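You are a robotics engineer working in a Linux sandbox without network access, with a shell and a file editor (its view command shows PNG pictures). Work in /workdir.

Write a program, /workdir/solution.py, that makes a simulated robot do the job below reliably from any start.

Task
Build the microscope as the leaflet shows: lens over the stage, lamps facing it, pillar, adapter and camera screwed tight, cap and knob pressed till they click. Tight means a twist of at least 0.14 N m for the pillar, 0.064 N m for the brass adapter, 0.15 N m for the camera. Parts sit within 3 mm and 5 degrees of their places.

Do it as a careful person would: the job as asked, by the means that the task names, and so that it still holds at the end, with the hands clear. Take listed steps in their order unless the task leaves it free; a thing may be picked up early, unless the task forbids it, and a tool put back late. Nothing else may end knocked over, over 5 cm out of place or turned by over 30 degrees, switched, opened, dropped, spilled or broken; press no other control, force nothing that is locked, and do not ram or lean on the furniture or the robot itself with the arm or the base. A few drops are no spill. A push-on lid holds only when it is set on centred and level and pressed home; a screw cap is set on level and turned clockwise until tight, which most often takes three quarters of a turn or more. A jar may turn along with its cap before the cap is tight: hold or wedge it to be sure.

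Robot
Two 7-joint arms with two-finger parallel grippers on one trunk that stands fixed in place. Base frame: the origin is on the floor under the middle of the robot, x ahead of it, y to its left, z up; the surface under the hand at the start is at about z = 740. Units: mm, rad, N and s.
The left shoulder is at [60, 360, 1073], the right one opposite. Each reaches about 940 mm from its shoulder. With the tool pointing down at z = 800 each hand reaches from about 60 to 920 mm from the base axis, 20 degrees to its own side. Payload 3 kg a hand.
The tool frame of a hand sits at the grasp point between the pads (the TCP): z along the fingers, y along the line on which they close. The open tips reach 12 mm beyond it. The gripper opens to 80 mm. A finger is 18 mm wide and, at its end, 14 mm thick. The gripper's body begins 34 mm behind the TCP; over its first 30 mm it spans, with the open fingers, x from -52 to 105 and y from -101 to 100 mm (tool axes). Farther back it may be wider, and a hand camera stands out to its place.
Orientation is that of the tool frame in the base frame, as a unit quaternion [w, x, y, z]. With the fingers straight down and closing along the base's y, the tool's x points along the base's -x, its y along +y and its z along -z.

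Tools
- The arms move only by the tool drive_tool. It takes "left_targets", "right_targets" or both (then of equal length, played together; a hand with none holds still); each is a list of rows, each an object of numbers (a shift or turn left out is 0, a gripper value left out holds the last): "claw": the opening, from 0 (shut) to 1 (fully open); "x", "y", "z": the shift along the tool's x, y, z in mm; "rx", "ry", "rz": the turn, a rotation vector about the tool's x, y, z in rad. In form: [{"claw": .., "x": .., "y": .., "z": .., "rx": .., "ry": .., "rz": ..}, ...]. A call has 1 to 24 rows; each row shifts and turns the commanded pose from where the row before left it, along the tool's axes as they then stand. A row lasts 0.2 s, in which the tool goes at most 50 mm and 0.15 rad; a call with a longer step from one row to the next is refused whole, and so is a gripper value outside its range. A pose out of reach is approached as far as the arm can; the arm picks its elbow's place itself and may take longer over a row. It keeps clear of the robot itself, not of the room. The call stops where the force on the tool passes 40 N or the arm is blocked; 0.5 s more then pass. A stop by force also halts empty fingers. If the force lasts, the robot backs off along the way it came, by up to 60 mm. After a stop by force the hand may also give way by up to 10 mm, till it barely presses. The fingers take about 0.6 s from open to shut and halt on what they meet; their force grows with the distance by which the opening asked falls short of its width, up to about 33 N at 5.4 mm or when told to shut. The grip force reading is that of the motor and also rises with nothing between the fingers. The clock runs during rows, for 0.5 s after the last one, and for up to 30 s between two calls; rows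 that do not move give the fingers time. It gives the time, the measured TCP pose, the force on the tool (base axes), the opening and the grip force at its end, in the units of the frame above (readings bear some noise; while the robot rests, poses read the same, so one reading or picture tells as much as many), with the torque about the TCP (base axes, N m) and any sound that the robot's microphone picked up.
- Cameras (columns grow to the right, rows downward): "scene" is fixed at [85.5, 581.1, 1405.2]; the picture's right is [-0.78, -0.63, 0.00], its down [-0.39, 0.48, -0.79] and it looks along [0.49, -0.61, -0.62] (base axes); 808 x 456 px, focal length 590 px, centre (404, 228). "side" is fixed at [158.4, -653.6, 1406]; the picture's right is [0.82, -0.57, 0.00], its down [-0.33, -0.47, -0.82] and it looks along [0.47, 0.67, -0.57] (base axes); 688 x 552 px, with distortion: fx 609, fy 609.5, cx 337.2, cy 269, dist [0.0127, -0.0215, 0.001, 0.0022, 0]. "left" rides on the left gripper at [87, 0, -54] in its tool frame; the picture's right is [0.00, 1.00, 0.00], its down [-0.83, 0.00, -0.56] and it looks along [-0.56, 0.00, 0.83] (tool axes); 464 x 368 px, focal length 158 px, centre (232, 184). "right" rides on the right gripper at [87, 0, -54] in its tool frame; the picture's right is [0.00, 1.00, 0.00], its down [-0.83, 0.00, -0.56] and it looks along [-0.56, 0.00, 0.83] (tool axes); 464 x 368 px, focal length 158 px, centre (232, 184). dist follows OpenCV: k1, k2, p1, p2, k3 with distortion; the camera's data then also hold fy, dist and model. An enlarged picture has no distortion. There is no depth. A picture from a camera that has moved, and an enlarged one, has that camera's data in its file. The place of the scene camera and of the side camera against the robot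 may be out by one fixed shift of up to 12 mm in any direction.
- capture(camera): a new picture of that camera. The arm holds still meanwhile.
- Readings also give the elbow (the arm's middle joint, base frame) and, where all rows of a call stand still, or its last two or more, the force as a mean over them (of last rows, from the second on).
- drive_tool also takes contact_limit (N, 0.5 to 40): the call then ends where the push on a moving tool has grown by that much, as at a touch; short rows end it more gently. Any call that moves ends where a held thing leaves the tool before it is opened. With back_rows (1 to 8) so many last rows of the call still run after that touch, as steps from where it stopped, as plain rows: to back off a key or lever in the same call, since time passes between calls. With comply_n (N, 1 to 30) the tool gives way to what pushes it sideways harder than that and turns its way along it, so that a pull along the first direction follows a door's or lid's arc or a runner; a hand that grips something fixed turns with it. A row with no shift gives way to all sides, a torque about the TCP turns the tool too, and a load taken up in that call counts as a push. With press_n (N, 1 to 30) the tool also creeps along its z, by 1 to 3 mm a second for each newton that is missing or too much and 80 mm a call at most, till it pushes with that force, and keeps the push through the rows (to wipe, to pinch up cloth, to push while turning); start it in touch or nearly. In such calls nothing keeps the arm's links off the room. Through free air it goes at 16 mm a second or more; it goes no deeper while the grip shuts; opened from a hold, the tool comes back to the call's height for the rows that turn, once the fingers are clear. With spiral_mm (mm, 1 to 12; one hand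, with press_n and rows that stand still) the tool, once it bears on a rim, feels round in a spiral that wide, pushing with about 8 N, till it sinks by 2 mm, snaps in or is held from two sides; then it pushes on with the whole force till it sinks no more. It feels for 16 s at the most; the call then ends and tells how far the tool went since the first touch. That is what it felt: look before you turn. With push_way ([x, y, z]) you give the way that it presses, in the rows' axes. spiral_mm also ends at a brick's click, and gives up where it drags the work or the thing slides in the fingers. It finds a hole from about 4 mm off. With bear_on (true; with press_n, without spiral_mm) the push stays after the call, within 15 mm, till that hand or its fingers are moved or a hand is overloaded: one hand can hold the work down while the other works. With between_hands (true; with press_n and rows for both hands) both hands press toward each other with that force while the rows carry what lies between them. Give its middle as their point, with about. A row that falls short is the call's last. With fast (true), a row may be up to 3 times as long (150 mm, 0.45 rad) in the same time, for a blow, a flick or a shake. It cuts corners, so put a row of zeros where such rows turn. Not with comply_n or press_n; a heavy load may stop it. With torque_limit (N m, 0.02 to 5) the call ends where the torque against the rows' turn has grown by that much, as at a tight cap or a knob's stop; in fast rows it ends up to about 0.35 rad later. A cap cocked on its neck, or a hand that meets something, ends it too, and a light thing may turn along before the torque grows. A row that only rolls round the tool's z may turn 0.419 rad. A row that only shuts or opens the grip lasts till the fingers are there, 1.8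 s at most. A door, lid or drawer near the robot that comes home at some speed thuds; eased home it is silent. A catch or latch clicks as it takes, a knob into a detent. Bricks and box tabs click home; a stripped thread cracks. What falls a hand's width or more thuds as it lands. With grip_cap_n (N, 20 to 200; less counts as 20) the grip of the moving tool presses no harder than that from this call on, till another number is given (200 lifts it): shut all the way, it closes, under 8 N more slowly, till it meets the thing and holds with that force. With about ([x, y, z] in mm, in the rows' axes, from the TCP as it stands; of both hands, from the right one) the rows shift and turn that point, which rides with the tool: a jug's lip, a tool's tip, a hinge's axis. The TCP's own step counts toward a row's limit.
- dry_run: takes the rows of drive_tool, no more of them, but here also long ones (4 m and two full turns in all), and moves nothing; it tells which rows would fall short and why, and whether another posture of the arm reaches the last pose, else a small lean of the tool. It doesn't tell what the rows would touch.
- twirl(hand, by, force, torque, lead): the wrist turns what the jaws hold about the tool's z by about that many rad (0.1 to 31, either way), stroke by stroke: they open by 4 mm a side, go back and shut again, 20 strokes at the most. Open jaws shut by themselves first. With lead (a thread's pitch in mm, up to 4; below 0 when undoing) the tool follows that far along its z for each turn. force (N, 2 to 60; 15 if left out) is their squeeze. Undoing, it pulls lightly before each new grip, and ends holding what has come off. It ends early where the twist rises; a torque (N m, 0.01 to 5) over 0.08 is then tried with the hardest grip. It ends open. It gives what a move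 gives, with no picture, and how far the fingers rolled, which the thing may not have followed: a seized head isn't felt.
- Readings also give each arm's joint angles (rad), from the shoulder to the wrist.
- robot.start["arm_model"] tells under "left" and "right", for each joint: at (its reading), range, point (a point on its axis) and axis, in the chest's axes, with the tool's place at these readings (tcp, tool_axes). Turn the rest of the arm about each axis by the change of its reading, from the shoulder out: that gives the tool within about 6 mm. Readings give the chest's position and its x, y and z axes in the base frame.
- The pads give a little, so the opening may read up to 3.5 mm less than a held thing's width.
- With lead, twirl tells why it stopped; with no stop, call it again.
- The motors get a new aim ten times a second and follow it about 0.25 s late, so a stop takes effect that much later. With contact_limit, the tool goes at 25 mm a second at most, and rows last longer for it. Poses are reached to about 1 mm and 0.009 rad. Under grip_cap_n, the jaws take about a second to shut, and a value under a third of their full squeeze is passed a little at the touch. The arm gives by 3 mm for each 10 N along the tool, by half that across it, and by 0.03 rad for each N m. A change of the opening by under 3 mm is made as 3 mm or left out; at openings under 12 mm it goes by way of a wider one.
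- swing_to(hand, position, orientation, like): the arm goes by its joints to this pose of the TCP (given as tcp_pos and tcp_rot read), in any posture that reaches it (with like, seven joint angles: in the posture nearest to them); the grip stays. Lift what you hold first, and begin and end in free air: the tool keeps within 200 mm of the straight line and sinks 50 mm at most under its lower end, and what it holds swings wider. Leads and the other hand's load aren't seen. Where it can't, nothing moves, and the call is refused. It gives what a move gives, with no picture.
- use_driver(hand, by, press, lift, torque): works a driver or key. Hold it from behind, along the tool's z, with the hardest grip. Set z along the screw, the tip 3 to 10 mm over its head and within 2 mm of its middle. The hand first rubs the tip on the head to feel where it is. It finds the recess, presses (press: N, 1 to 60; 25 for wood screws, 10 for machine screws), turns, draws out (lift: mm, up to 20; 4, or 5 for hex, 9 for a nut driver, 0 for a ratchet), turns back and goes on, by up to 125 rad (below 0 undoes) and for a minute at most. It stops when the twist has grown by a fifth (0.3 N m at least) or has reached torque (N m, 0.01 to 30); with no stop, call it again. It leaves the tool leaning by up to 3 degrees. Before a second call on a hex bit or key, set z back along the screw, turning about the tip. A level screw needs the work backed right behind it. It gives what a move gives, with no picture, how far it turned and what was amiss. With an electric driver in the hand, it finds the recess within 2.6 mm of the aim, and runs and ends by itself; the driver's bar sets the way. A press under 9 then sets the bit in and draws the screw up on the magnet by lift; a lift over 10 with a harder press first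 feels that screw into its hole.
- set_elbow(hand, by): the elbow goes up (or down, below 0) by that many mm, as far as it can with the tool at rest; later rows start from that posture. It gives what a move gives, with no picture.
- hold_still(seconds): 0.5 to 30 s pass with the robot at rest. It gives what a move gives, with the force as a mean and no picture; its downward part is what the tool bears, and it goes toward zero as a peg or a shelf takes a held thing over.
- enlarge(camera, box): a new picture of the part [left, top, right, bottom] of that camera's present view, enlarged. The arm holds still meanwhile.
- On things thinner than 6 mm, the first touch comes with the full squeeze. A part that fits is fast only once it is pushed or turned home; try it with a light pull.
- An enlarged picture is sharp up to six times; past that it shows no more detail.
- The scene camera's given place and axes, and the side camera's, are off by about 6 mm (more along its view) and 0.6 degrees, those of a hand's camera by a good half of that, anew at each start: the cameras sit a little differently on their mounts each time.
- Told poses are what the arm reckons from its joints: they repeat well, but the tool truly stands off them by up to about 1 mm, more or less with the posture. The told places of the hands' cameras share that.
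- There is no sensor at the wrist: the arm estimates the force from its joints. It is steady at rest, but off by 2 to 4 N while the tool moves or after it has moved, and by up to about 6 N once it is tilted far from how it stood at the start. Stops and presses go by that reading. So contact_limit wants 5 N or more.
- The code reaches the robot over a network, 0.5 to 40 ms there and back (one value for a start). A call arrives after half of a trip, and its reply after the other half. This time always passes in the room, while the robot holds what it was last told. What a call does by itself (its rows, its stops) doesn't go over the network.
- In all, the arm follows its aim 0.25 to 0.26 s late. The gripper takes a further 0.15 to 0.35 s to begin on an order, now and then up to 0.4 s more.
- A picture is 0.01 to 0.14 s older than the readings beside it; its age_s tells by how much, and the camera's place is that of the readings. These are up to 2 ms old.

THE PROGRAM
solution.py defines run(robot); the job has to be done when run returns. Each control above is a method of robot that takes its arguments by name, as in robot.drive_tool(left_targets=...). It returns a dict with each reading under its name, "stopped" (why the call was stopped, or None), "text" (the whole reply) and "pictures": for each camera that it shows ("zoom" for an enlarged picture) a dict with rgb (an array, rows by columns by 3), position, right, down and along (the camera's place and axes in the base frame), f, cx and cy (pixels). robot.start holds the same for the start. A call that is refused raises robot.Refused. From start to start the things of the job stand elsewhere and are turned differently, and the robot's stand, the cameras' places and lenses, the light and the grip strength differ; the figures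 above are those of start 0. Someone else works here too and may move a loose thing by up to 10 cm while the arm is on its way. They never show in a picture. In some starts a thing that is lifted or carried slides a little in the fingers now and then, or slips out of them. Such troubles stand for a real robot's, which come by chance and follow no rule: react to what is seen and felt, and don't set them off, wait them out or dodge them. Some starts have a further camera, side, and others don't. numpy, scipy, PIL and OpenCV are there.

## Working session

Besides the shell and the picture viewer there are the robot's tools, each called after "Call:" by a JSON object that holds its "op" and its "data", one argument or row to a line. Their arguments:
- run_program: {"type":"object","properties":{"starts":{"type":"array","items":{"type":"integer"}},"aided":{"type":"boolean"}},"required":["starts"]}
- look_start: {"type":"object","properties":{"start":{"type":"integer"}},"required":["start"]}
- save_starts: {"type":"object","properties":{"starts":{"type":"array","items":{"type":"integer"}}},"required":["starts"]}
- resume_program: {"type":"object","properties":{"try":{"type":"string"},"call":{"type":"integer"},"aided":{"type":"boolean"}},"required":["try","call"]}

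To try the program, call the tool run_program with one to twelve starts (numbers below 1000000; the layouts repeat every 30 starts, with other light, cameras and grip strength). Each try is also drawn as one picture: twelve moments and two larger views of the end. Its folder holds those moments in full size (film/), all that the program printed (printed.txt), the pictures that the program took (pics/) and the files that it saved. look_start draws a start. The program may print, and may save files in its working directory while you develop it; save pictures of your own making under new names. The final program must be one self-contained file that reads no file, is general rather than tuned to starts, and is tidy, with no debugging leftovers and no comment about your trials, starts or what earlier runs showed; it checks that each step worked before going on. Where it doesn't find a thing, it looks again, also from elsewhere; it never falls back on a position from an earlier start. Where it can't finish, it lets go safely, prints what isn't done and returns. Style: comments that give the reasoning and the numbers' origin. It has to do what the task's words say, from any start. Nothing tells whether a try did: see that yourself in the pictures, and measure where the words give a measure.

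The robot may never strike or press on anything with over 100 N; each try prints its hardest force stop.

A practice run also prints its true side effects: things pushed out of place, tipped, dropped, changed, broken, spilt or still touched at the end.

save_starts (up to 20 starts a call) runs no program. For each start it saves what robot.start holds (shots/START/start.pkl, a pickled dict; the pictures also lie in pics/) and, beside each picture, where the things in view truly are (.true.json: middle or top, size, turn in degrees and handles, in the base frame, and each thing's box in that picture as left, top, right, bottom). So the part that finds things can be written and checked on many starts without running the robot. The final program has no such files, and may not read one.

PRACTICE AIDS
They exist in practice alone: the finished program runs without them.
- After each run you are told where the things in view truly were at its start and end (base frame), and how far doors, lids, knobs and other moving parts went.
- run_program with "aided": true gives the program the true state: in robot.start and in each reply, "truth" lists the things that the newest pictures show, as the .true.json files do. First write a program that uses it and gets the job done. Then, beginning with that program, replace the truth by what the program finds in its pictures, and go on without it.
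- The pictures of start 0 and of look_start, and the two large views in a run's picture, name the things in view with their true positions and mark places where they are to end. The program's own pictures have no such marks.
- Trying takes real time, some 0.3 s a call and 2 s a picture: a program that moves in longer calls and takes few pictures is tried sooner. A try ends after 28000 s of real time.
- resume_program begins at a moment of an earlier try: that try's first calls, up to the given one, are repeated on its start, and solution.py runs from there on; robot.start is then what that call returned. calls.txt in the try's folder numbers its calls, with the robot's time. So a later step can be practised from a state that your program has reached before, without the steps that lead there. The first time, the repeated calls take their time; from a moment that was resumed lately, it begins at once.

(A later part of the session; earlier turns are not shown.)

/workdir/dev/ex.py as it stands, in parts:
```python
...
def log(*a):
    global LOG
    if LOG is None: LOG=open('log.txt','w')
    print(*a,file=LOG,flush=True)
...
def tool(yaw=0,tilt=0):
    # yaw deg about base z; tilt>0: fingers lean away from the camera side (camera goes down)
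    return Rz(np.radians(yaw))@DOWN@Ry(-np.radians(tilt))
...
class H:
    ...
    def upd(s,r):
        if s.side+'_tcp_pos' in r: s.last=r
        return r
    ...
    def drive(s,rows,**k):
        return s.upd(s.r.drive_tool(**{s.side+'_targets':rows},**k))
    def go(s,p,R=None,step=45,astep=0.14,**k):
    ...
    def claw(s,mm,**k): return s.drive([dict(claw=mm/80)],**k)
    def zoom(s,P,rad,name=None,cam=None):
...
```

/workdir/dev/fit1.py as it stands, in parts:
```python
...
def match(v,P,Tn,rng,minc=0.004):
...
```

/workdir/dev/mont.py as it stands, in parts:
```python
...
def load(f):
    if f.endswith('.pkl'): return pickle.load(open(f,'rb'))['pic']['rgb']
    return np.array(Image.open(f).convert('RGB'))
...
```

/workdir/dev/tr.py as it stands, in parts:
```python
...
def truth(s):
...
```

```bash
cd /workdir && cat dev/ex.py dev/fit0.py dev/k1.py dev/mont.py dev/tr.py
```

```text
"""exploration helpers (development only)"""
import numpy as np, json, pickle, time
from scipy.spatial.transform import Rotation as Rot
from PIL import Image
LOG=None
def log(*a):
    global LOG
    if LOG is None: LOG=open('log.txt','w')
    print(*a,file=LOG,flush=True)
np.set_printoptions(precision=2,suppress=True,linewidth=200)
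def qR(q): return Rot.from_quat([q[1],q[2],q[3],q[0]]).as_matrix()
def Rq(R):
    q=Rot.from_matrix(R).as_quat(); return [q[3],q[0],q[1],q[2]]
def rv(v): return Rot.from_rotvec(v).as_matrix()
def Rz(a): return rv([0,0,a])
def Ry(a): return rv([0,a,0])
def Rx(a): return rv([a,0,0])
DOWN=np.diag([-1.,1,-1])
def tool(yaw=0,tilt=0):
    # yaw deg about base z; tilt>0: fingers lean away from the camera side (camera goes down)
    return Rz(np.radians(yaw))@DOWN@Ry(-np.radians(tilt))
CAMP=np.array([87,0,-54.]); CAMA=np.array([-0.5636,0,0.826])
class H:
    def __init__(s,robot,side):
        s.r=robot; s.side=side; s.last=robot.start
    def upd(s,r):
        if s.side+'_tcp_pos' in r: s.last=r
        return r
    @property
    def p(s): return np.array(s.last[s.side+'_tcp_pos'])
    @property
    def R(s): return qR(s.last[s.side+'_tcp_rot'])
    @property
    def F(s): return np.array(s.last[s.side+'_wrist_force'])
    @property
    def w(s): return s.last[s.side+'_width']
    @property
    def q(s): return np.array(s.last[s.side+'_joint angles'])
    def drive(s,rows,**k):
        return s.upd(s.r.drive_tool(**{s.side+'_targets':rows},**k))
    def go(s,p,R=None,step=45,astep=0.14,**k):
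        p0,R0=s.p,s.R
        if R is None: R=R0
        p=np.array(p,float)
        w=Rot.from_matrix(R0.T@R).as_rotvec()
        n=int(max(1,np.ceil(np.linalg.norm(p-p0)/step),np.ceil(np.linalg.norm(w)/astep)))
        rows=[]
        for i in range(n):
            Ri=R0@rv(w*i/n); d=Ri.T@(p-p0)/n
            rows.append(dict(x=d[0],y=d[1],z=d[2],rx=w[0]/n,ry=w[1]/n,rz=w[2]/n))
        for i in range(0,n,24):
            r=s.drive(rows[i:i+24],**k)
            if r['stopped']: log('STOP',r['stopped']); break
        e=s.p-p
        if np.linalg.norm(e)>2: log('go err',s.side,p,e,Rot.from_matrix(R.T@s.R).as_rotvec())
        return r
    def claw(s,mm,**k): return s.drive([dict(claw=mm/80)],**k)
    def zoom(s,P,rad,name=None,cam=None):
        cam=cam or s.side
        c=s.p+s.R@CAMP; R=s.R
        A=R@CAMA; Rr=R@np.array([0,1,0]); D=np.cross(A,Rr)
        v=np.array(P)-c; z=v@A
        u=232+158.4*(v@Rr)/z; w=184+158.4*(v@D)/z; h=158.4*rad/z
        box=[max(0,u-h*1.26),max(0,w-h),min(464,u+h*1.26),min(368,w+h)]
        r=s.r.enlarge(camera=cam,box=[int(round(b)) for b in box])
        pic=r['pictures']['zoom']
        if name: pickle.dump(dict(pic=pic,p=s.p,R=s.R,P=np.array(P)),open(name+'.pkl','wb'))
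        return pic
    def view(s,P,dist,yaw,tilt,rad,name=None,up=True):
        R=tool(yaw,tilt); tcp=np.array(P)-R@(CAMP+CAMA*dist)
        s.go(tcp,R)
        return s.zoom(P,rad,name)
def things(r,name): return [t for t in r['truth'] if t['name']==name]
"""offline shape measuring"""
import sys,pickle,glob
exec(open('/workdir/src/a_geom.py').read()); exec(open('/workdir/src/b_solids.py').read())
sys.path.insert(0,'/workdir/dev'); from mont import mont
np.set_printoptions(precision=2,suppress=True,linewidth=200)
class V:
    def __init__(s,pic,cal=None):
        s.T0=pose(pic['position'],Rotation.from_matrix(np.column_stack([pic['right'],pic['down'],pic['along']])).as_matrix())
        s.f,s.c=pic['f'],np.array([pic['cx'],pic['cy']])-0.5; s.rgb=pic['rgb']
        s.im=cv2.GaussianBlur(np.sqrt(s.rgb.astype('f4')/255),(0,0),0.8); s.set(cal)
    def set(s,cal):
        s.T=s.T0 if cal is None else s.T0@pose(cal[:3],turn(cal[3:]))
    def proj(s,P):
        q=(P-s.T[:3,3])@s.T[:3,:3]; return s.c+s.f*q[...,:2]/q[...,2:], q[...,2]
def match(v,P,Tn,rng,minc=0.012):
    uv,z=v.proj(P); uv2,_=v.proj(P+0.1*Tn); t=unit(uv2-uv); n=np.stack([-t[:,1],t[:,0]],1)
    s=v.f/z; K=int(np.clip(np.ceil(rng*np.median(s)),3,40)); k=np.arange(-K-1,K+2)
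    prof=0
    for o in (-2,-1,0,1,2):
        g=(uv+o*t)[:,None]+k[None,:,None]*n[:,None]
        prof=prof+cv2.remap(v.im,g[...,0].astype('f4'),g[...,1].astype('f4'),cv2.INTER_LINEAR,borderMode=cv2.BORDER_REPLICATE)/5
    g=np.linalg.norm(prof[:,2:]-prof[:,:-2],axis=2)/2
    pk=np.zeros_like(g); pk[:,1:-1]=(g[:,1:-1]>=g[:,2:])&(g[:,1:-1]>=g[:,:-2])
    sc=np.sqrt(g)*pk*np.exp(-0.5*(k[1:-1]/(0.7*K))**2); i=np.clip(sc.argmax(1),1,2*K-1); r=np.arange(len(i))
    a,b,c=g[r,i-1],g[r,i],g[r,i+1]; off=i-K+np.clip(0.5*(a-c)/np.minimum(a-2*b+c,-1e-9),-.5,.5)
    H,W=v.im.shape[:2]
    ok=(b>minc)&(sc.max(1)>0)&(uv[:,0]>3)&(uv[:,0]<W-4)&(uv[:,1]>3)&(uv[:,1]<H-4)
    return uv+off[:,None]*n,n,ok,s,b
def solve(build,p0,free,views,T,cal=None,fitcal=False,rngs=(4,3,2,1.5,1,1,0.7,0.7),prior=(100,100,100,1,1,1),step=1.5):
    p=dict(p0); cal=np.zeros(6) if cal is None else cal.copy(); T0=T.copy(); x=np.zeros(6)
    def Tof(x): return pose(T0[:3,3]+x[:3],turn(x[3:])@T0[:3,:3])
    for rng in rngs:
        m=build(p); ms={k:build({**p,k:p[k]+1e-3}) for k in free}; T=Tof(x); J=[];R=[];Wt=[]
        for v in views:
            v.set(cal); eye=apply(inverse(T),v.T[:3,3]); P,Tn,sh,ol=m.edges(eye,step)
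            tgt,n,ok,s,b=match(v,apply(T,P[sh]),Tn[sh]@T[:3,:3].T,rng)
            f=lambda Pw:((v.proj(Pw)[0]-tgt)*n).sum(1)/s
            r=f(apply(T,P[sh])); cols=[]
            for k in range(6):
                d=np.zeros(6); d[k]=1e-4; cols.append((f(apply(Tof(x+d),P[sh]))-r)/1e-4)
            for k in free:
                P2=ms[k].edges(eye,step)[0]
                cols.append((f(apply(T,P2[sh]))-r)/1e-3 if len(P2)==len(P) else 0*r)
            if fitcal:
                for k in range(6):
                    d=np.zeros(6); d[k]=1e-4; v.set(cal+d); cols.append((f(apply(T,P[sh]))-r)/1e-4)
                v.set(cal)
            J.append(np.array(cols).T[ok]);R.append(r[ok]);Wt.append(np.minimum(b[ok]/0.04,1))
        J=np.vstack(J);R=np.concatenate(R);Wt=np.concatenate(Wt)
        pw=np.r_[1/np.array(prior,float),[0.3]*len(free),([0.2]*3+[100]*3) if fitcal else []]
        pr=np.r_[x,[p[k]-p0[k] for k in free],cal if fitcal else []]
        d=np.zeros(J.shape[1])
        for it in range(5):
            w=Wt/(1+((R+J@d)/(0.25*rng))**2)**2
            d=-np.linalg.solve(J.T@(J*w[:,None])+np.diag(pw**2),J.T@(w*R)+pw**2*pr)
        x+=d[:6]
        for i,k in enumerate(free): p[k]+=d[6+i]
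        if fitcal: cal+=d[-6:]
    for v in views: v.set(cal)
    print('n',len(R),'med',np.median(np.abs(R)).round(3),'T',Tof(x)[:3,3],np.degrees(x[3:]),'cal',cal[:3],np.degrees(cal[3:]))
    print({k:round(float(p[k]),2) for k in free})
    return p,Tof(x),cal
def draw(v,m,T,step=1.5,up=1,im=None):
    if im is None: im=cv2.resize((255*(v.rgb/255.)**0.7).astype('u1'),None,fx=up,fy=up,interpolation=cv2.INTER_CUBIC)
    P,Tn,sh,ol=m.edges(apply(inverse(T),v.T[:3,3]),step); uv=(v.proj(apply(T,P[sh]))[0]+0.5)*up-0.5
    for q in uv: cv2.circle(im,(int(q[0]*16),int(q[1]*16)),10,(255,0,255),-1,cv2.LINE_AA,4)
    return im
def lv(D,n,ks=range(5),cal=None): return [V(pickle.load(open(f'{D}/{n}_{k}.pkl','rb'))['pic'],cal) for k in ks]
import pickle
exec(open('/workdir/src/a_geom.py').read())
np.set_printoptions(precision=2,suppress=True,linewidth=200)
am,data=pickle.load(open('runs/011_start7/kin.pkl','rb')); m=am['right']
at=np.array(m['at']);pt=np.array(m['point'])+[0,0,1073];ax=unit(m['axis']);T0=pose(np.array(m['tcp'])+[0,0,1073],Rotation.from_matrix(np.array(m['tool_axes']).T).as_matrix()); rg=np.array(m['range'])
def fk(q):
    T=np.eye(4); A=[];P=[]
    for i in range(7):
        A.append(T[:3,:3]@ax[i]); P.append(apply(T,pt[i])); R=turn(ax[i]*(q[i]-at[i])); T=T@pose(pt[i]-R@pt[i],R)
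    T=T@T0; A=np.array(A);P=np.array(P)
    return T,np.vstack([np.cross(A,T[:3,3]-P).T/1000,A.T]),P
def track(q,Ta,Tb,n):
    w=turn_vector(Ta[:3,:3].T@Tb[:3,:3])
    for k in range(1,n+1):
        G=pose(Ta[:3,3]+(Tb[:3,3]-Ta[:3,3])*k/n,Ta[:3,:3]@turn(w*k/n))
        for it in range(4):
            T,J,_=fk(q); e=np.r_[(G[:3,3]-T[:3,3])/1000,turn_vector(G[:3,:3]@T[:3,:3].T)]
            q=np.clip(q+J.T@np.linalg.solve(J@J.T+1e-5*np.eye(6),e),rg[:,0],rg[:,1])
    return q
print(at)
for b,g,a,t in data:
    q=track(b[2],pose(b[0],b[1]),pose(*g),20); T,J,P=fk(a[2]); N=np.linalg.svd(J)[2][-1]; N*=np.sign(N[0])
    print(a[2],'| fk %.1f short %.0f'%(np.linalg.norm(T[:3,3]-a[0]),np.linalg.norm(a[0]-g[0])),'null %.2f'%((a[2]-q)@N),'rest %.2f'%((at-a[2])@N),N,'t%.1f'%t)
import sys,pickle,numpy as np,cv2
from PIL import Image
def load(f):
    if f.endswith('.pkl'): return pickle.load(open(f,'rb'))['pic']['rgb']
    return np.array(Image.open(f).convert('RGB'))
def mont(ims,cols,out,gamma=1,scale=1,labels=None):
    H=max(i.shape[0] for i in ims);W=max(i.shape[1] for i in ims); rows=(len(ims)+cols-1)//cols
    M=np.zeros((rows*H,cols*W,3),np.uint8)
    for k,i in enumerate(ims):
        i=np.ascontiguousarray((255*(i/255.)**gamma).astype(np.uint8))
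        if labels: cv2.putText(i,labels[k],(4,16),0,0.5,(255,255,0),1)
        M[(k//cols)*H:(k//cols)*H+i.shape[0],(k%cols)*W:(k%cols)*W+i.shape[1]]=i
    if scale!=1: M=cv2.resize(M,None,fx=scale,fy=scale,interpolation=cv2.INTER_AREA if scale<1 else cv2.INTER_CUBIC)
    Image.fromarray(M).save(out)
if __name__=='__main__':
    cols=int(sys.argv[1]); g=float(sys.argv[2]); sc=float(sys.argv[3]); fs=sys.argv[4:]
    mont([load(f) for f in fs],cols,'/workdir/pics/a.png',g,sc,[f.split('/')[-1][:-4] for f in fs])
def rect(pic,o,a,b,ra,rb,res,grid=10,gamma=0.7):
    """resample a picture on the plane o+u*a+v*b, with a grid"""
    u=np.arange(ra[0],ra[1],res); v=np.arange(rb[1],rb[0],-res)
    P=np.array(o,float)+u[None,:,None]*np.array(a,float)+v[:,None,None]*np.array(b,float)-pic['position']
    z=P@pic['along']; x=pic['cx']+pic['f']*(P@pic['right'])/z-0.5; y=pic['cy']+pic['f']*(P@pic['down'])/z-0.5
    im=cv2.remap(pic['rgb'],x.astype('f4'),y.astype('f4'),cv2.INTER_CUBIC)
    im=(255*(im/255.)**gamma).astype('u1'); ov=im.copy()
    for g in range(int(np.ceil(ra[0]/grid))*grid,int(ra[1]),grid):
        c=int(round((g-ra[0])/res)); cv2.line(ov,(c,0),(c,im.shape[0]),(255,0,0) if g==0 else (255,255,0),1)
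    for g in range(int(np.ceil(rb[0]/grid))*grid,int(rb[1]),grid):
        c=int(round((rb[1]-g)/res)); cv2.line(ov,(0,c),(im.shape[1],c),(255,0,0) if g==0 else (255,255,0),1)
    im=cv2.addWeighted(im,0.65,ov,0.35,0)
    for g in range(int(np.ceil(ra[0]/grid/2))*grid*2,int(ra[1]),grid*2): cv2.putText(im,str(g),(int((g-ra[0])/res)-8,10),0,0.35,(255,0,255),1)
    for g in range(int(np.ceil(rb[0]/grid/2))*grid*2,int(rb[1]),grid*2): cv2.putText(im,str(g),(0,int((rb[1]-g)/res)+3),0,0.35,(255,0,255),1)
    return im
import json
def truth(s):
    T={}
    for c in ['scene','side','left','right']:
        try: d=json.load(open(f'/workdir/shots/{s}/pics/000_{c}.true.json'))
        except: continue
        for t in d['things']:
            T[(t['name'],tuple(t.get('centre',[])))]=t
    return list(T.values())
```

View /workdir/start0/pics/000_scene.png

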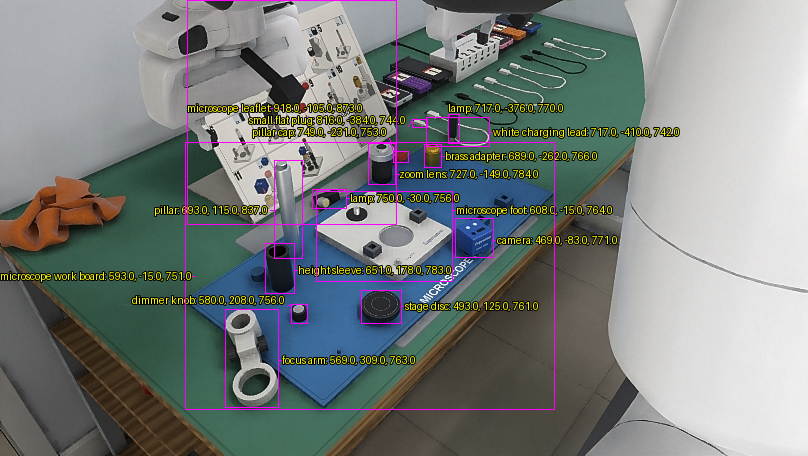

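```bash
cd /workdir && cat dev/m5.py; cat solution.py; python3 - <<'E'
import sys; sys.path.insert(0,'dev')
from tr import truth
for t in truth(0): print(t)
E
ls shots/0 shots/0/pics; python3 -c "
import pickle
d=pickle.load(open('shots/0/start.pkl','rb')); print(d.keys()); print(d['arm_model'])"
```

```text
exec(open('/workdir/dev/fit1.py').read())
D='runs/010_start5'
calL=np.r_[0.65,-4.46,-1.92,np.radians([-0.13,0.21,-0.27])]; calR=np.r_[-1.17,0.32,-7.44,np.radians([0.07,0,0.24])]
out=[]; UP=(100,100,100,1e-4,1e-4,1e-4); YAW=(100,100,100,1e-4,1e-4,1)
import io,contextlib
def go(n,build,p,free,T,cal,prior=(100,100,100,1,1,1),show=(1,),ks=range(5),r0=(4,3,2,2),step=1.0):
    vs=lv(D,n,ks,cal=cal); print('==',n)
    with contextlib.redirect_stdout(io.StringIO()): _,T,cal=solve(build,p,[],vs,T,cal,prior=prior,rngs=r0)
    p,T,cal=solve(build,p,free or list(p),vs,T,cal,prior=prior,rngs=(r0[-1],r0[-1],1.5,1,1,.7,.7,.5,.5),step=step)
    for k in show: out.append(draw(vs[k],build(p),T,1.5)[:,40:-40])
    return T,cal
go('disc',lambda p:Model([Cylinder(p['d'],p['z'],11,0,fillet=p['fl'])],[((0,0,11),p['a']),((0,0,11),p['b'])]),dict(d=58,z=0,fl=0.8,a=50,b=28),0,pose((393,225,757)),calL,UP,(4,))
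go('knob',lambda p:Model([Cylinder(p['d'],p['z'],17,0,fillet=p['fl'])],[((0,0,17),p['a'])]),dict(d=21.5,z=0,fl=0.8,a=16),0,pose((490,384,749)),calL,UP,(4,))
def arm(p): return Model([Cylinder(p['cd'],0,p['ch'],0,bore=p['cb'],fillet=0.6),Cylinder(p['rd'],p['r0'],p['rh'],0,bore=p['rb'],frame=pose((-p['L'],0,0)),fillet=0.6),
   Box((p['b0'],-15),(-p['bw'],p['bw']),(p['bz'],p['bh']),0,fillet=1.5),Box((-67,-40),(-p['nw'],p['nw']),(0,p['nh']),0,fillet=0.5),
   Cylinder(p['kd'],-p['kl'],p['kl'],0,frame=pose((p['kx'],0,p['kz']),turn(X*90*DEG)),fillet=0.6)])
go('arm',arm,dict(cd=42,ch=34,cb=26,rd=56,r0=0,rh=16,rb=41,L=90,b0=-46,bw=13,bz=0,bh=30,nw=12,nh=14,kd=22,kl=27,kx=-36,kz=18),0,pose((479+69.5-21,300,749)),calL,YAW,(0,4,5),range(6))
go('sleeve',lambda p:Model([Cylinder(p['d'],p['z'],70,0,bore=p['b'],fillet=0.5)]),dict(d=36,z=0,b=26.5),0,pose((669,280,741)),calL,UP,(1,))
go('ptop',lambda p:Model([Cylinder(p['d'],100,p['z'],0,fillet=p['fl']),Cylinder(p['s'],p['z']-1,178,0,fillet=p['f2'])]),dict(d=25,z=170,s=16,fl=1,f2=1),0,pose((593,215,749)),calL,UP,(4,))
go('shaft',lambda p:Model([Cylinder(p['d'],2,p['z'],0,fillet=1)]),dict(d=6,z=11),0,pose((431.5,139.3,765)),calL,UP,(4,),r0=(2,1.5,1))
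go('sock',lambda p:Model([Box((-p['a'],p['a']),(-p['a'],p['a']),(0,p['z']),0,hole=p['h'],fillet=0.4)]),dict(a=11,z=15,h=10.6),0,pose((480,145.3,765)),calL,YAW,(1,),r0=(2,1.5,1),ks=[1,2,3,4])
go('stud',lambda p:Model([Cylinder(p['d'],0,p['z'],0,fillet=0.5),Cylinder(p['s'],2,p['h'],0,fillet=0.8)]),dict(d=38,z=3,s=10,h=16),0,pose((570,85.3,765)),calL,UP,(3,),r0=(2,1.5,1),ks=range(4))
go('rec',lambda p:Model([Cylinder(90,p['z'],0,0,bore=p['d'])]),dict(d=59,z=-4),0,pose((480,85.3,765)),calL,UP,(1,),r0=(2,1.5,1))
def lamp(p):
    H=pose((p['hx'],0,p['hz']),turn(Y*p['ha']*DEG))
    return Model([Box((-p['a'],p['a']),(-p['b'],p['b']),(p['pl'],61),0,fillet=p['fl']),Box((-p['p'],p['p']),(-p['q'],p['q']),(p['z0'],p['pl']),0),Cylinder(p['hd'],-19,0,0,frame=H,fillet=0.3)])
pl=dict(a=9,b=9,pl=13,fl=1.2,p=5,q=5,z0=0,hx=20,hz=42,ha=125,hd=17)
R=turn(Z*(-111+90)*DEG)@turn(X*90*DEG)
a=turn(Z*(-21)*DEG); zz=-a@X; xx=-a@Y; R=np.column_stack([xx,np.cross(zz,xx),zz])
go('lamp',lamp,pl,0,pose(np.array([352,33,758.])-R@[8,0,30.5],R),calL,show=(0,1,4),r0=(5,4,3,2))
def lens(p): return Model([Cylinder(p['d0'],p['zb'],p['z0'],0,fillet=0.5),Cylinder(p['d1'],p['z0'],p['z1'],0),Cylinder(p['d2'],p['z1'],p['z2'],0,fillet=0.5),Cylinder(p['d3'],p['z2'],73,0)],[((0,0,73),p['d4'])])
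go('lens',lens,dict(zb=0,d0=36,z0=15,d1=40,z1=56,d2=50,z2=67,d3=25,d4=20),0,pose((593.6,-44.7,747.7)),calR,UP,(4,))
mont(out,5,'pics/a.png')
import sys; sys.path.insert(0,'/workdir/dev')
from ex import *
def run(robot):
    R=H(robot,'right'); L=H(robot,'left')
    data=[]; rng=np.random.default_rng(0)
    L.go([400,500,1150])
    for k in range(45):
        p=np.array([rng.uniform(380,720),rng.uniform(-450,100),rng.uniform(1020,1120)])
        a=rng.uniform(0,6.28); t=np.radians(rng.uniform(0,55))
        Rr=rv(np.array([np.cos(a),np.sin(a),0])*t)@tool(rng.uniform(-40,110),0)
        b=(R.p,R.R,R.q); t0=R.last['time']
        r=R.go(p,Rr)
        data.append((b,(p,Rr),(R.p,R.R,R.q),r['time']-t0))
        if np.linalg.norm(R.p-p)>4: log(r['text'].split('time:')[0],[l for l in r['text'].split('\n') if 'short' in l])
    pickle.dump((robot.start['arm_model'],data),open('kin.pkl','wb'))
    # hands together at 45 degrees each
    C=np.array([500,0,1050.])
    R.go([500,-250,1050],tool(0,0)); R.go([500,-250,1050],tool(90,0))
    TR=Rx(np.radians(45))@tool(90,0)@Rz(np.pi*0); TL=Rx(-np.radians(45))@tool(0,0)
    R.go(C+[0,-100,0],TR); R.claw(18); R.go(C); L.claw(30)
    axis=-TL[:,2]
    L.go(C+axis*200,TL)
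    for d in (150,100,70,50,40,33,25,15):
        r=L.go(C+axis*d,TL); log(d,L.p-C-axis*d,L.F,[l for l in r['text'].split('\n') if 'short' in l or 'clear' in l])
    log(R.q,L.q)
    robot.capture(camera='scene')
{'name': 'stage disc', 'centre': [493.0, 125.0, 761.0], 'size': [58.0, 58.0, 11.0], 'yaw': -90.0, 'tilt': 0, 'foot_top_z': [756.0, 767.0], 'box': [459, 47, 464, 68]}
{'name': 'lamp', 'centre': [750.0, -30.0, 756.0], 'size': [34.0, 18.0, 61.0], 'yaw': 151.0, 'tilt': 96, 'foot_top_z': [740.0, 771.0], 'box': [311, 180, 336, 195]}
{'name': 'lamp', 'centre': [717.0, -376.0, 770.0], 'size': [34.0, 18.0, 61.0], 'yaw': -69.0, 'tilt': 0, 'foot_top_z': [740.0, 801.0], 'box': [166, 167, 187, 188]}
{'name': 'height sleeve', 'centre': [651.0, 178.0, 783.0], 'size': [36.0, 36.0, 70.0], 'yaw': 28.0, 'tilt': 0, 'foot_top_z': [748.0, 818.0], 'box': [426, 136, 464, 166]}
{'name': 'focus arm', 'centre': [569.0, 309.0, 763.0], 'size': [56.0, 139.0, 34.0], 'yaw': -122.0, 'tilt': 8, 'foot_top_z': [739.0, 788.0]}
{'name': 'zoom lens', 'centre': [727.0, -149.0, 784.0], 'size': [50.0, 50.0, 73.0], 'yaw': -32.0, 'tilt': 0, 'foot_top_z': [748.0, 821.0], 'box': [267, 169, 296, 202]}
{'name': 'dimmer knob', 'centre': [580.0, 208.0, 756.0], 'size': [22.0, 22.0, 17.0], 'yaw': 83.0, 'tilt': 0, 'foot_top_z': [748.0, 765.0]}
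{'name': 'pillar', 'centre': [693.0, 115.0, 837.0], 'size': [25.0, 25.0, 178.0], 'yaw': -90.0, 'tilt': 0, 'foot_top_z': [748.0, 926.0], 'box': [389, 157, 464, 210]}
{'name': 'pillar cap', 'centre': [749.0, -231.0, 753.0], 'size': [30.0, 30.0, 14.0], 'yaw': -122.0, 'tilt': 26, 'foot_top_z': [737.0, 768.0], 'box': [235, 179, 247, 189]}
{'name': 'brass adapter', 'centre': [689.0, -262.0, 766.0], 'size': [34.0, 34.0, 36.0], 'yaw': 28.0, 'tilt': 0, 'foot_top_z': [748.0, 784.0], 'box': [220, 154, 236, 175]}
{'name': 'camera', 'centre': [469.0, -83.0, 771.0], 'size': [44.0, 44.0, 46.0], 'yaw': 75.0, 'tilt': 0, 'foot_top_z': [748.0, 794.0], 'box': [331, 0, 397, 47]}
{'name': 'white charging lead', 'centre': [717.0, -410.0, 742.0], 'corners': [[661.0, -387.0, 742.0], [664.0, -437.0, 742.0], [797.0, -436.0, 744.0], [797.0, -384.0, 744.0]], 'top_z': 744.0, 'box': [144, 144, 183, 197]}
{'name': 'microscope foot', 'centre': [608.0, -15.0, 764.0], 'size': [148.0, 188.0, 32.0], 'yaw': -90.0, 'tilt': 0, 'foot_top_z': [748.0, 780.0], 'box': [304, 62, 432, 170]}
{'name': 'microscope work board', 'centre': [593.0, -15.0, 751.0], 'size': [620.0, 300.0, 23.0], 'yaw': -90.0, 'tilt': 0, 'foot_top_z': [740.0, 763.0], 'box': [180, 0, 464, 181]}
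{'name': 'small flat plug', 'centre': [816.0, -384.0, 744.0], 'size': [12.0, 8.0, 42.0], 'yaw': -90.0, 'tilt': 90, 'foot_top_z': [740.0, 748.0], 'box': [181, 197, 187, 209]}
{'name': 'microscope leaflet', 'centre': [918.0, -105.0, 873.0], 'size': [420.0, 193.0, 265.0], 'yaw': -88.0, 'tilt': 0, 'foot_top_z': [740.0, 1005.0], 'box': [203, 202, 409, 321]}
shots/0:
pics
start.pkl

shots/0/pics:
000_left.json
000_left.png
000_left.true.json
000_right.json
000_right.png
000_right.true.json
000_scene.json
000_scene.png
000_scene.true.json
000_side.json
000_side.png
000_side.true.json
dict_keys(['stopped', 'text', 'time', 'left_tcp_pos', 'left_tcp_rot', 'left_wrist_force', 'left_wrist_torque', 'left_width', 'left_grasp_force', 'left_joint angles', 'left_elbow', 'right_tcp_pos', 'right_tcp_rot', 'right_wrist_force', 'right_wrist_torque', 'right_width', 'right_grasp_force', 'right_joint angles', 'right_elbow', 'chest position', 'chest axes', 'pictures', 'arm_model'])
{'left': {'at': [0.1768, 0.1302, 0.0761, 1.94587, -0.01134, 1.06587, 0.25813], 'range': [[-2.86234, 2.86234], [-1.72788, 1.72788], [-2.86234, 2.86234], [0.10472, 3.03687], [-2.86234, 2.86234], [-0.57596, 3.12414], [-3.64774, 2.07694]], 'point': [[60.0, 360.0, 0.0], [60.0, 360.0, 0.0], [100.4, 352.8, 313.3], [179.6, 332.3, 302.6], [543.4, 237.3, 189.1], [543.4, 237.3, 189.1], [628.5, 214.9, 82.1]], 'axis': [[0.0, 0.0, -1.0], [0.1759, 0.9844, 0.0], [-0.1278, 0.0228, -0.9915], [0.2496, 0.9683, -0.0099], [-0.8463, 0.2231, 0.4837], [0.2549, 0.967, 0.0], [0.0, 0.0, 1.0]], 'slides': [False, False, False, False, False, False, False], 'tcp': [628.5, 214.9, -17.9], 'tool_axes': [[-1.0, -0.0004, 0.0], [-0.0004, 1.0, 0.0], [0.0, 0.0, -1.0]]}, 'right': {'at': [0.11205, 0.11432, 0.08325, 2.07066, -0.01187, 0.95609, 0.20054], 'range':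 [[-2.86234, 2.86234], [-1.72788, 1.72788], [-2.86234, 2.86234], [0.10472, 3.03687], [-2.86234, 2.86234], [-0.57596, 3.12414], [-3.64774, 2.07694]], 'point': [[60.0, -360.0, 0.0], [60.0, -360.0, 0.0], [95.8, -356.0, 313.9], [176.2, -340.0, 304.6], [530.5, -268.6, 150.9], [530.5, -268.6, 150.9], [616.9, -251.0, 44.0]], 'axis': [[0.0, 0.0, 1.0], [-0.1118, 0.9937, 0.0], [0.1133, 0.0127, 0.9935], [-0.1936, 0.981, 0.0095], [0.801, 0.1636, -0.5758], [-0.2003, 0.9797, -0.0003], [0.0011, -0.0001, -1.0]], 'slides': [False, False, False, False, False, False, False], 'tcp': [617.0, -251.0, -56.0], 'tool_axes': [[-1.0, -0.0011, -0.0011], [-0.0011, 1.0, -0.0001], [0.0011, -0.0001, -1.0]]}}
```

```bash
cd /workdir && python3 - <<'E'
import sys; sys.path.insert(0,'dev')
from tr import truth
ab={'lamp':'L','height sleeve':'sl','focus arm':'arm','zoom lens':'lens','dimmer knob':'kn','pillar cap':'cap','brass adapter':'ad','camera':'cam'}
for s in range(30):
    T=truth(s); f=[t for t in T if t['name']=='microscope foot'][0]['centre']
    out=[]
    for n,a in ab.items():
        for t in T:
            if t['name']==n: out.append('%s(%d,%d,%d)'%(a,t['centre'][0]-f[0]+28,t['centre'][1]-f[1],t['tilt']))
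    print(s,(int(f[0]-28),int(f[1])),' '.join(out))
E
```

```text
0 (580, -15) L(170,-15,96) L(137,-361,0) sl(71,193,0) arm(-11,324,8) lens(147,-134,0) kn(0,223,0) cap(169,-216,26) ad(109,-247,0) cam(-111,-68,0)
1 (530, 85) L(-153,-131,99) L(153,-271,90) sl(127,244,0) arm(-1,215,0) lens(220,-61,65) kn(-16,290,0) cap(-128,-301,0) ad(178,-328,0) cam(40,-128,0)
2 (480, 85) L(-148,30,95) L(83,-261,90) sl(196,254,0) arm(24,227,0) lens(-48,-142,0) kn(-113,216,0) cap(150,-316,27) ad(162,-227,0) cam(60,-149,0)
3 (680, 135) L(-140,83,105) L(-115,-201,90) sl(162,228,0) arm(78,310,0) lens(160,-135,0) kn(-30,280,0) cap(110,-320,21) ad(-152,-272,17) cam(29,-149,0)
4 (530, -15) L(-51,-117,90) L(-122,-286,90) sl(181,211,0) arm(27,251,0) lens(214,-131,85) kn(-117,270,0) cap(86,-300,0) ad(113,-205,0) cam(-134,-28,0)
5 (480, 85) L(-128,-52,90) L(197,-311,68) sl(189,195,0) arm(-1,215,0) lens(113,-130,0) kn(10,299,0) cap(188,-207,0) ad(98,-203,0) cam(19,-154,0)
6 (580, -65) L(-142,100,90) L(200,-280,68) sl(110,264,0) arm(-1,215,0) lens(67,-130,0) kn(-87,308,0) cap(-145,-238,23) ad(93,-246,0) cam(-6,-152,0)
7 (630, -15) L(-45,-149,90) L(-155,-260,90) sl(225,215,90) arm(-1,215,0) lens(175,-51,94) kn(-43,319,30) cap(99,-209,0) ad(178,-245,17) cam(-125,-82,0)
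8 (530, 135) L(99,-152,90) L(87,-232,90) sl(148,201,0) arm(-1,215,0) lens(218,-85,85) kn(-22,290,0) cap(204,-305,0) ad(230,-231,180) cam(-136,-58,0)
9 (580, -15) L(-109,69,90) L(-74,-215,0) sl(219,253,90) arm(-1,215,0) lens(-116,-40,0) kn(19,272,0) cap(115,-319,21) ad(204,-315,0) cam(136,-168,0)
10 (580, -65) L(179,26,90) L(114,-329,0) sl(72,205,0) arm(-116,250,0) lens(157,-127,0) kn(119,306,0) cap(-123,-280,0) ad(207,-299,0) cam(-135,-97,0)
11 (630, -15) L(33,-117,90) L(139,-338,0) sl(109,294,0) arm(-1,215,0) lens(104,-175,0) kn(-82,306,0) cap(133,-254,0) ad(201,-296,0) cam(-110,47,0)
12 (630, -15) L(-138,-149,90) L(-121,-309,106) sl(239,232,0) arm(-4,304,0) lens(-118,-25,0) kn(-132,283,0) cap(183,-284,0) ad(179,-219,17) cam(-5,-137,0)
13 (580, 35) L(177,-112,75) L(108,-279,90) sl(195,233,0) arm(47,240,0) lens(60,-124,0) kn(-134,220,0) cap(199,-303,0) ad(118,-233,0) cam(-33,-154,0)
14 (580, -15) L(-33,-143,90) L(-109,-230,90) sl(213,278,90) arm(-64,291,0) lens(138,-137,0) kn(50,271,0) cap(168,-260,30) ad(97,-298,0) cam(-113,-50,0)
15 (480, 35) L(-153,78,94) L(-142,-237,0) sl(161,284,0) arm(50,329,5) lens(-128,-61,0) kn(-63,249,0) cap(116,-236,0) ad(115,-323,19) cam(131,-169,0)
16 (580, 35) L(-119,3,90) L(-144,-226,0) sl(197,231,0) arm(-1,215,0) lens(108,-151,0) kn(-111,327,90) cap(90,-233,0) ad(201,-262,90) cam(-30,-126,0)
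17 (580, 35) L(-161,-120,95) L(171,-201,0) sl(73,192,0) arm(47,271,0) lens(-120,5,0) kn(-53,264,0) cap(139,-330,0) ad(93,-217,0) cam(33,-134,0)
18 (480, -15) L(14,-127,90) L(-131,-282,90) sl(147,277,0) arm(27,218,0) lens(212,-4,85) kn(-46,287,0) cap(-141,-221,31) ad(120,-254,0) cam(-106,-74,0)
19 (580, -65) L(-138,-110,90) L(-104,-250,90) sl(124,232,0) arm(-5,250,0) lens(-123,45,0) kn(-113,323,23) cap(203,-255,0) ad(185,-201,0) cam(54,-130,0)
20 (580, 85) L(173,20,101) L(-120,-286,90) sl(68,294,0) arm(-116,262,0) lens(113,-130,0) kn(5,299,0) cap(-124,-221,0) ad(146,-291,0) cam(-109,-22,0)
21 (580, 85) L(-146,176,92) L(-151,-197,0) sl(191,249,0) arm(51,277,0) lens(222,-59,68) kn(-108,282,0) cap(186,-235,0) ad(201,-305,0) cam(141,-141,0)
22 (530, 85) L(-93,-103,90) L(-147,-244,0) sl(222,226,90) arm(33,193,0) lens(217,-4,85) kn(-40,282,0) cap(97,-225,0) ad(178,-306,16) cam(180,-58,17)
23 (580, -15) L(-50,-121,90) L(80,-314,104) sl(84,287,0) arm(-1,215,0) lens(-134,-177,0) kn(-149,236,24) cap(158,-290,0) ad(189,-221,0) cam(26,-119,0)
24 (630, -65) L(-96,-11,90) L(122,-214,90) sl(125,232,0) arm(8,278,0) lens(-113,-107,0) kn(-157,210,90) cap(197,-329,0) ad(195,-251,0) cam(212,-155,90)
25 (630, -15) L(5,148,90) L(184,-267,90) sl(125,286,0) arm(-47,306,0) lens(64,-143,0) kn(57,319,30) cap(84,-317,24) ad(142,-200,0) cam(-158,-187,16)
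26 (580, 35) L(-54,-110,90) L(-138,-277,105) sl(219,241,90) arm(61,303,0) lens(127,-118,0) kn(-105,330,90) cap(88,-217,0) ad(181,-259,15) cam(-148,8,27)
27 (630, -15) L(-148,-145,72) L(-152,-198,0) sl(110,284,0) arm(6,260,0) lens(128,-147,0) kn(-85,295,0) cap(149,-301,0) ad(-170,-253,90) cam(-4,-153,0)
28 (530, 85) L(185,-109,90) L(-134,-257,90) sl(212,287,90) arm(-15,311,0) lens(159,-170,0) kn(-106,260,0) cap(125,-314,32) ad(117,-247,0) cam(-134,-74,0)
29 (580, 35) L(-139,-147,90) L(144,-326,0) sl(127,254,0) arm(-1,215,0) lens(210,53,62) kn(-33,303,0) cap(-142,-279,28) ad(206,-262,0) cam(-18,-130,0)
```

```bash
cd /workdir && cat > dev/ey.py <<'E'
from ex import *
import re
def brief(r,side):
    t=r['text']; head=t.split('time:')[0].strip().replace('\n',' | ')
    extra=[l for l in t.split('time:')[1].split('\n')[1:] if l and not re.match(r'(left|right)_(tcp|wrist|width|grasp|joint|elbow)|chest|(left|right) joints allow',l)]
    return '[t%.1f] %s || %s || p%s F%s Tq%s w%.1f g%.1f'%(r['time'],head,' | '.join(extra),np.array(r[side+'_tcp_pos']),np.array(r[side+'_wrist_force']),np.array(r[side+'_wrist_torque']).tolist(),r[side+'_width'],r[side+'_grasp_force'])
class G(H):
    def say(s,tag,r): s.upd(r); log(tag,brief(r,s.side)); return r
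    def rest(s,t=0.7): return s.upd(s.r.hold_still(seconds=t))
    def pick(s,p,R,w,up=110,safe=1000,**k):
        p=np.array(p,float); a=R[:,2]
        s.go([s.p[0],s.p[1],max(s.p[2],safe)]); s.go([p[0]-a[0]*60,p[1]-a[1]*60,safe],R); s.claw(w)
        s.go(p-a*60,R); s.go(p-a*10,R); s.go(p,R,step=5)
        s.say('shut',s.claw(0,**k))
        s.say('lift',s.go(p+[0,0,up],R,step=30))
    def over(s,p,R,safe=1000):
        s.go([s.p[0],s.p[1],max(s.p[2],safe)]); s.go([p[0],p[1],safe],R); s.go(np.array(p)+[0,0,15],R); s.go(p,R,step=5); s.rest()
def tr(robot,names,cams=('scene',)):
    seen={}
    for c in cams:
        r=robot.capture(camera=c)
        for t in r.get('truth',[]):
            if t['name'] in names: seen[(t['name'],tuple(t['centre']))]=t
    for t in seen.values(): log('   truth',{k:v for k,v in t.items() if k not in('box','size')})
    return list(seen.values())
E
cat > solution.py <<'E'
import sys; sys.path.insert(0,'/workdir/dev')
from ey import *
F=np.array([580,35,764.])
def run(robot):
    R=G(robot,'right'); L=G(robot,'left')
    R.go([500,-400,1100])
    # disc
    Rd=tool(-90)
    L.pick(F+[-87,140,-8+17.5],Rd,74)
    L.over(F+[1.5,0,17.5+3],Rd,safe=900)
    L.say('disc spiral',L.drive([{}]*3,press_n=10,spiral_mm=4))
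    tr(robot,['stage disc'])
    L.say('open',L.claw(68)); L.go(L.p+[0,0,230]); tr(robot,['stage disc'])
    # knob
    L.pick([580-53,35+264,748+15],tool(0),40)
    L.over(F+[-48.5+1,54,11+15+3],tool(0),safe=900)
    L.say('knob spiral',L.drive([{}]*3,press_n=15,spiral_mm=4))
    tr(robot,['dimmer knob'])
    L.say('knob press',L.drive([{}]*8,press_n=30))
    L.say('open',L.claw(36)); L.go(L.p+[0,0,230]); tr(robot,['dimmer knob'])
    # pillar
    L.pick(F+[113,130,-16+155],tool(0),50,up=50)
    L.over(F+[90+1,0,16+155+3],tool(0),safe=970)
    L.say('pillar spiral',L.drive([{}]*3,press_n=8,spiral_mm=4))
    tr(robot,['pillar'])
    for k in range(3):
        L.say('twirl',robot.twirl(hand='left',by=12,force=30,torque=0.2,lead=1.5)); tr(robot,['pillar','microscope foot'])
        log(L.q)
    L.go(L.p+[0,0,100]); tr(robot,['pillar'])
E
```

```text
(no output)
```

Call:
{"op": "run_program", "data": {
  "starts": [17],
  "aided": true
}}

```text
start 17: the program ran to its end; ended at 184 s after 61 calls; force stops 0; side effects: none; picture: runs/012_start17/film.png
truly, at the start (base frame, mm): stage disc middle [493.0, 175.0, 761.0], turned -90.0 degrees; lamp middle [419.0, -85.0, 751.0], turned -77.0 degrees; lamp middle [751.0, -166.0, 770.0], turned 96.0 degrees; height sleeve middle [653.0, 227.0, 783.0], turned -63.0 degrees; focus arm middle [627.0, 306.0, 765.0], turned -85.0 degrees; zoom lens middle [460.0, 40.0, 784.0], turned 157.0 degrees; dimmer knob middle [527.0, 299.0, 756.0], turned 148.0 degrees; pillar middle [693.0, 165.0, 837.0], turned -90.0 degrees; pillar cap middle [719.0, -295.0, 747.0], turned 70.0 degrees; brass adapter middle [673.0, -182.0, 766.0], turned -96.0 degrees; camera middle [613.0, -99.0, 771.0], turned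 51.0 degrees; microscope foot middle [608.0, 35.0, 764.0], turned -90.0 degrees; microscope work board middle [593.0, 35.0, 751.0], turned -90.0 degrees; white charging lead middle [717.0, -360.0, 742.0]; small flat plug middle [816.0, -334.0, 744.0], turned -90.0 degrees; wide plug middle [817.0, -386.0, 744.0], turned -90.0 degrees
truly, at the end (base frame, mm): stage disc middle [580.0, 35.0, 765.0], turned -88.0 degrees; lamp middle [419.0, -85.0, 751.0], turned -77.0 degrees; lamp middle [751.0, -166.0, 770.0], turned 96.0 degrees; height sleeve middle [653.0, 227.0, 783.0], turned -63.0 degrees; focus arm middle [627.0, 306.0, 765.0], turned -85.0 degrees; zoom lens middle [460.0, 40.0, 784.0], turned 157.0 degrees; dimmer knob middle [532.0, 89.0, 775.0], turned 144.0 degrees; pillar middle [670.0, 35.0, 857.0], turned -84.0 degrees; pillar cap middle [719.0, -295.0, 747.0], turned 70.0 degrees; brass adapter middle [673.0, -182.0, 766.0], turned -96.0 degrees; camera middle [613.0, -99.0, 771.0], turned 51.0 degrees; microscope foot middle [608.0, 35.0, 764.0], turned -90.0 degrees; microscope work board middle [593.0, 35.0, 751.0], turned -90.0 degrees; microscope leaflet middle [908.0, 103.0, 873.0], turned -93.0 degrees; white charging lead middle [717.0, -360.0, 742.0]; black charging lead middle [718.0, -484.0, 742.0]
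```

```bash
cd /workdir && cat runs/012_start17/log.txt; cat runs/012_start17/calls.txt | tail -20
```

```text
shut [t12.0]  || left_mean force: [0.42, -1.72, 0.77] | right_mean force: [0.79, 0.89, 2.37] || p[493.2 174.6 773.1] F[ 0.4 -1.7  0.7] Tq[0.38, -0.08, 0.09] w56.2 g44.1
lift [t13.3]  ||  || p[492.4 175.6 883.1] F[ 0.2 -0.2 -2.6] Tq[0.28, -0.21, -0.08] w56.2 g44.1
disc spiral [t27.3]  || left_mean force: [-0.59, -1.12, 6.26] | right_mean force: [2.44, -0.16, 1.22] | the left tool went since the first touch: [-1.6, 0.1, -2.2] | stopped in row 3 (left hand): it sank and bears again, or is held from two sides; the commanded pose is now the measured one || p[579.5  34.7 776.9] F[ 1.8 -2.  -1.1] Tq[0.4, -0.25, 0.08] w56.2 g43.6
   truth {'name': 'stage disc', 'centre': [579.0, 35.0, 766.0], 'yaw': -89.0, 'tilt': 1, 'foot_top_z': [760.0, 772.0]}
open [t29.2]  || left_mean force: [-0.28, -1.11, -0.55] | right_mean force: [2.59, -0.07, 1.39] || p[578.9  34.1 777.4] F[-0.2 -1.4 -0.6] Tq[0.55, -0.15, -0.05] w68.2 g0.0
   truth {'name': 'stage disc', 'centre': [580.0, 35.0, 765.0], 'yaw': -89.0, 'tilt': 0, 'foot_top_z': [760.0, 771.0]}
shut [t40.5]  || left_mean force: [0.81, 0.85, -1.16] | right_mean force: [0.03, -0.41, 0.25] || p[526.8 298.9 763.1] F[ 0.9  0.9 -1.2] Tq[0.03, -0.08, -0.07] w20.8 g43.8
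lift [t41.9]  ||  || p[526.4 299.4 872.8] F[ 0.  -1.4 -0.1] Tq[0.1, -0.15, 0.07] w20.5 g44.2
knob spiral [t50.9]  || left_mean force: [-2.59, 1.1, 6.85] | right_mean force: [1.14, -1.45, 1.31] | the left tool went since the first touch: [-0.6, 0.3, -7.4] | heard: snap | stopped in row 3 (left hand): it sank and bears again, or is held from two sides; the commanded pose is now the measured one || p[531.7  89.3 780.5] F[-0.7  0.5  0.5] Tq[0.27, -0.15, -0.13] w20.5 g43.3
   truth {'name': 'dimmer knob', 'centre': [532.0, 89.0, 775.0], 'yaw': 144.0, 'tilt': 0, 'foot_top_z': [766.0, 783.0]}
knob press [t53.1]  || left_mean force: [-8.7, 4.97, 25.5] | right_mean force: [1.04, -1.74, 1.03] || p[532.9  89.2 778. ] F[-9.2  4.7 28.9] Tq[0.48, 0.01, -0.1] w20.5 g44.0
open [t55.1]  || left_mean force: [0.14, -1.45, 0.98] | right_mean force: [1.01, -2.24, 1.4] || p[532.9  89.3 778.1] F[ 0.1 -1.5  0.9] Tq[0.38, -0.04, -0.11] w35.6 g0.0
go err left [ 532.9   89.3 1008.1] [  0.3  -0.4 -12.4] [-0.  0.  0.]
   truth {'name': 'dimmer knob', 'centre': [532.0, 89.0, 775.0], 'yaw': 144.0, 'tilt': 0, 'foot_top_z': [766.0, 783.0]}
shut [t64.5]  || left_mean force: [0.19, -0.08, 0.09] | right_mean force: [-0.13, -1.01, 0.31] || p[693.2 164.8 903.1] F[ 0.  -0.2  0.3] Tq[0.22, -0.23, -0.1] w24.7 g44.4
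lift [t65.4]  ||  || p[692.8 165.1 952.7] F[ 0.6 -0.3 -2.5] Tq[0.13, -0.1, -0.08] w24.7 g44.0
pillar spiral [t74.6]  || left_mean force: [-1.38, 0.22, 3.97] | right_mean force: [-0.24, -1.47, 0.74] | the left tool went since the first touch: [-0.2, 0.1, 0.0] | stopped in row 3 (left hand): it sank and bears again, or is held from two sides; the commanded pose is now the measured one || p[670.4  35.3 929.3] F[-0.1  0.2 -1.8] Tq[0.09, -0.26, 0.1] w24.7 g43.6
   truth {'name': 'pillar', 'centre': [670.0, 35.0, 863.0], 'yaw': -90.0, 'tilt': 0, 'foot_top_z': [774.0, 952.0]}
twirl [t116.3]  || left_mean force: [-0.08, -0.93, -0.22] | right_mean force: [-0.99, -0.78, 1.28] | fingers rolled: 12.008 | strokes: 5 || p[670.3  35.3 926.5] F[-0.1 -1.  -0.2] Tq[0.34, -0.04, 0.09] w38.7 g0.1
   truth {'name': 'pillar', 'centre': [670.0, 35.0, 860.0], 'yaw': -58.0, 'tilt': 0, 'foot_top_z': [771.0, 949.0]}
   truth {'name': 'microscope foot', 'centre': [608.0, 35.0, 764.0], 'yaw': -90.0, 'tilt': 0, 'foot_top_z': [748.0, 780.0]}
[ 0.08  0.65  0.49  1.6  -0.34  0.98 -1.9 ]
twirl [t168.1]  || left_mean force: [-0.14, -0.62, -0.74] | right_mean force: [1.93, -1.12, -0.19] | fingers rolled: 12.008 | strokes: 6 || p[669.8  35.  923.6] F[-0.3 -0.7 -0.9] Tq[0.1, -0.29, -0.13] w38.7 g0.1
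   truth {'name': 'pillar', 'centre': [670.0, 35.0, 857.0], 'yaw': -25.0, 'tilt': 0, 'foot_top_z': [768.0, 946.0]}
   truth {'name': 'microscope foot', 'centre': [608.0, 35.0, 764.0], 'yaw': -90.0, 'tilt': 0, 'foot_top_z': [748.0, 780.0]}
[ 0.15  0.63  0.41  1.6  -0.26  0.96 -1.38]
twirl [t182.9]  || left_mean force: [0.46, -0.82, 0.42] | right_mean force: [1.81, -0.58, -0.38] | fingers rolled: 0.733 | strokes: 2 | stopped: the twist at the wrist rose to the torque asked for || p[669.7  34.8 923.5] F[ 0.6 -0.9  0.5] Tq[0.2, -0.06, -0.13] w39.4 g0.1
   truth {'name': 'pillar', 'centre': [670.0, 35.0, 857.0], 'yaw': -84.0, 'tilt': 0, 'foot_top_z': [768.0, 946.0]}
   truth {'name': 'microscope foot', 'centre': [608.0, 35.0, 764.0], 'yaw': -90.0, 'tilt': 0, 'foot_top_z': [748.0, 780.0]}
[ 0.14  0.63  0.41  1.6  -0.26  0.97 -1.42]
   truth {'name': 'pillar', 'centre': [670.0, 35.0, 857.0], 'yaw': -84.0, 'tilt': 0, 'foot_top_z': [768.0, 946.0]}
42 60.8 s drive_tool
43 61.7 s drive_tool
44 62.8 s drive_tool
45 64.5 s drive_tool
46 65.4 s drive_tool
47 66.1 s drive_tool
48 67.3 s drive_tool
49 68.2 s drive_tool
50 69.3 s drive_tool
51 70.5 s hold_still
52 74.6 s drive_tool
53 74.7 s capture
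54 116.3 s twirl
55 116.4 s capture
56 168.1 s twirl
57 168.1 s capture
58 182.9 s twirl
59 182.9 s capture
60 184.1 s drive_tool
61 184.1 s capture
```

```bash
cd /workdir && cat > solution.py <<'E'
import sys; sys.path.insert(0,'/workdir/dev')
from ey import *
F=np.array([580,35,764.])
def run(robot):
    R=G(robot,'right'); L=G(robot,'left'); L.rest(); R.rest()
    L.go([600,250,1050],tool(60)); L.go([600,250,1050],tool(0))
    # sleeve: top grasp, let go on the pillar
    L.pick([653,227,748+66],tool(0),60,up=100)
    L.over([670.5,35,946+66-6],tool(0),safe=1050)
    L.say('sleeve spiral',L.drive([{}]*3,press_n=5,spiral_mm=4))
    tr(robot,['height sleeve'])
    L.say('down',L.go([L.p[0],L.p[1],946-25],step=20,contact_limit=10))
    L.say('open',L.claw(50)); L.go(L.p+[0,0,130]); tr(robot,['height sleeve'])
    # focus arm by the big ring
    a=np.radians(-85+90); d=np.array([np.cos(a),np.sin(a),0]); ring=np.array([627,306,748.])-d*41.5
    L.pick(ring+[0,0,14],tool(5),78,up=100)
    tr(robot,['focus arm'])
    L.over([580,35,946+14+3],tool(0),safe=1050)
    tr(robot,['focus arm'])
    L.zoom([670,35,950],50,'arm_over')
    L.say('arm spiral',L.drive([{}]*3,press_n=5,spiral_mm=4))
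    tr(robot,['focus arm'])
    L.say('down',L.go([L.p[0],L.p[1],838+14-3],step=20,contact_limit=8))
    tr(robot,['focus arm'])
    L.say('open',L.claw(68)); L.go(L.p+[0,0,180]); tr(robot,['focus arm'])
    L.go([500,400,1050])
    # cap
    R.pick([719,-295,740+14],tool(0),50)
    R.over([670,35,946+14+3],tool(0),safe=1030)
    R.say('cap spiral',R.drive([{}]*3,press_n=20,spiral_mm=4))
    tr(robot,['pillar cap'])
    R.say('open',R.claw(44)); R.go(R.p+[0,0,80]); tr(robot,['pillar cap'])
E
```

```text
(no output)
```

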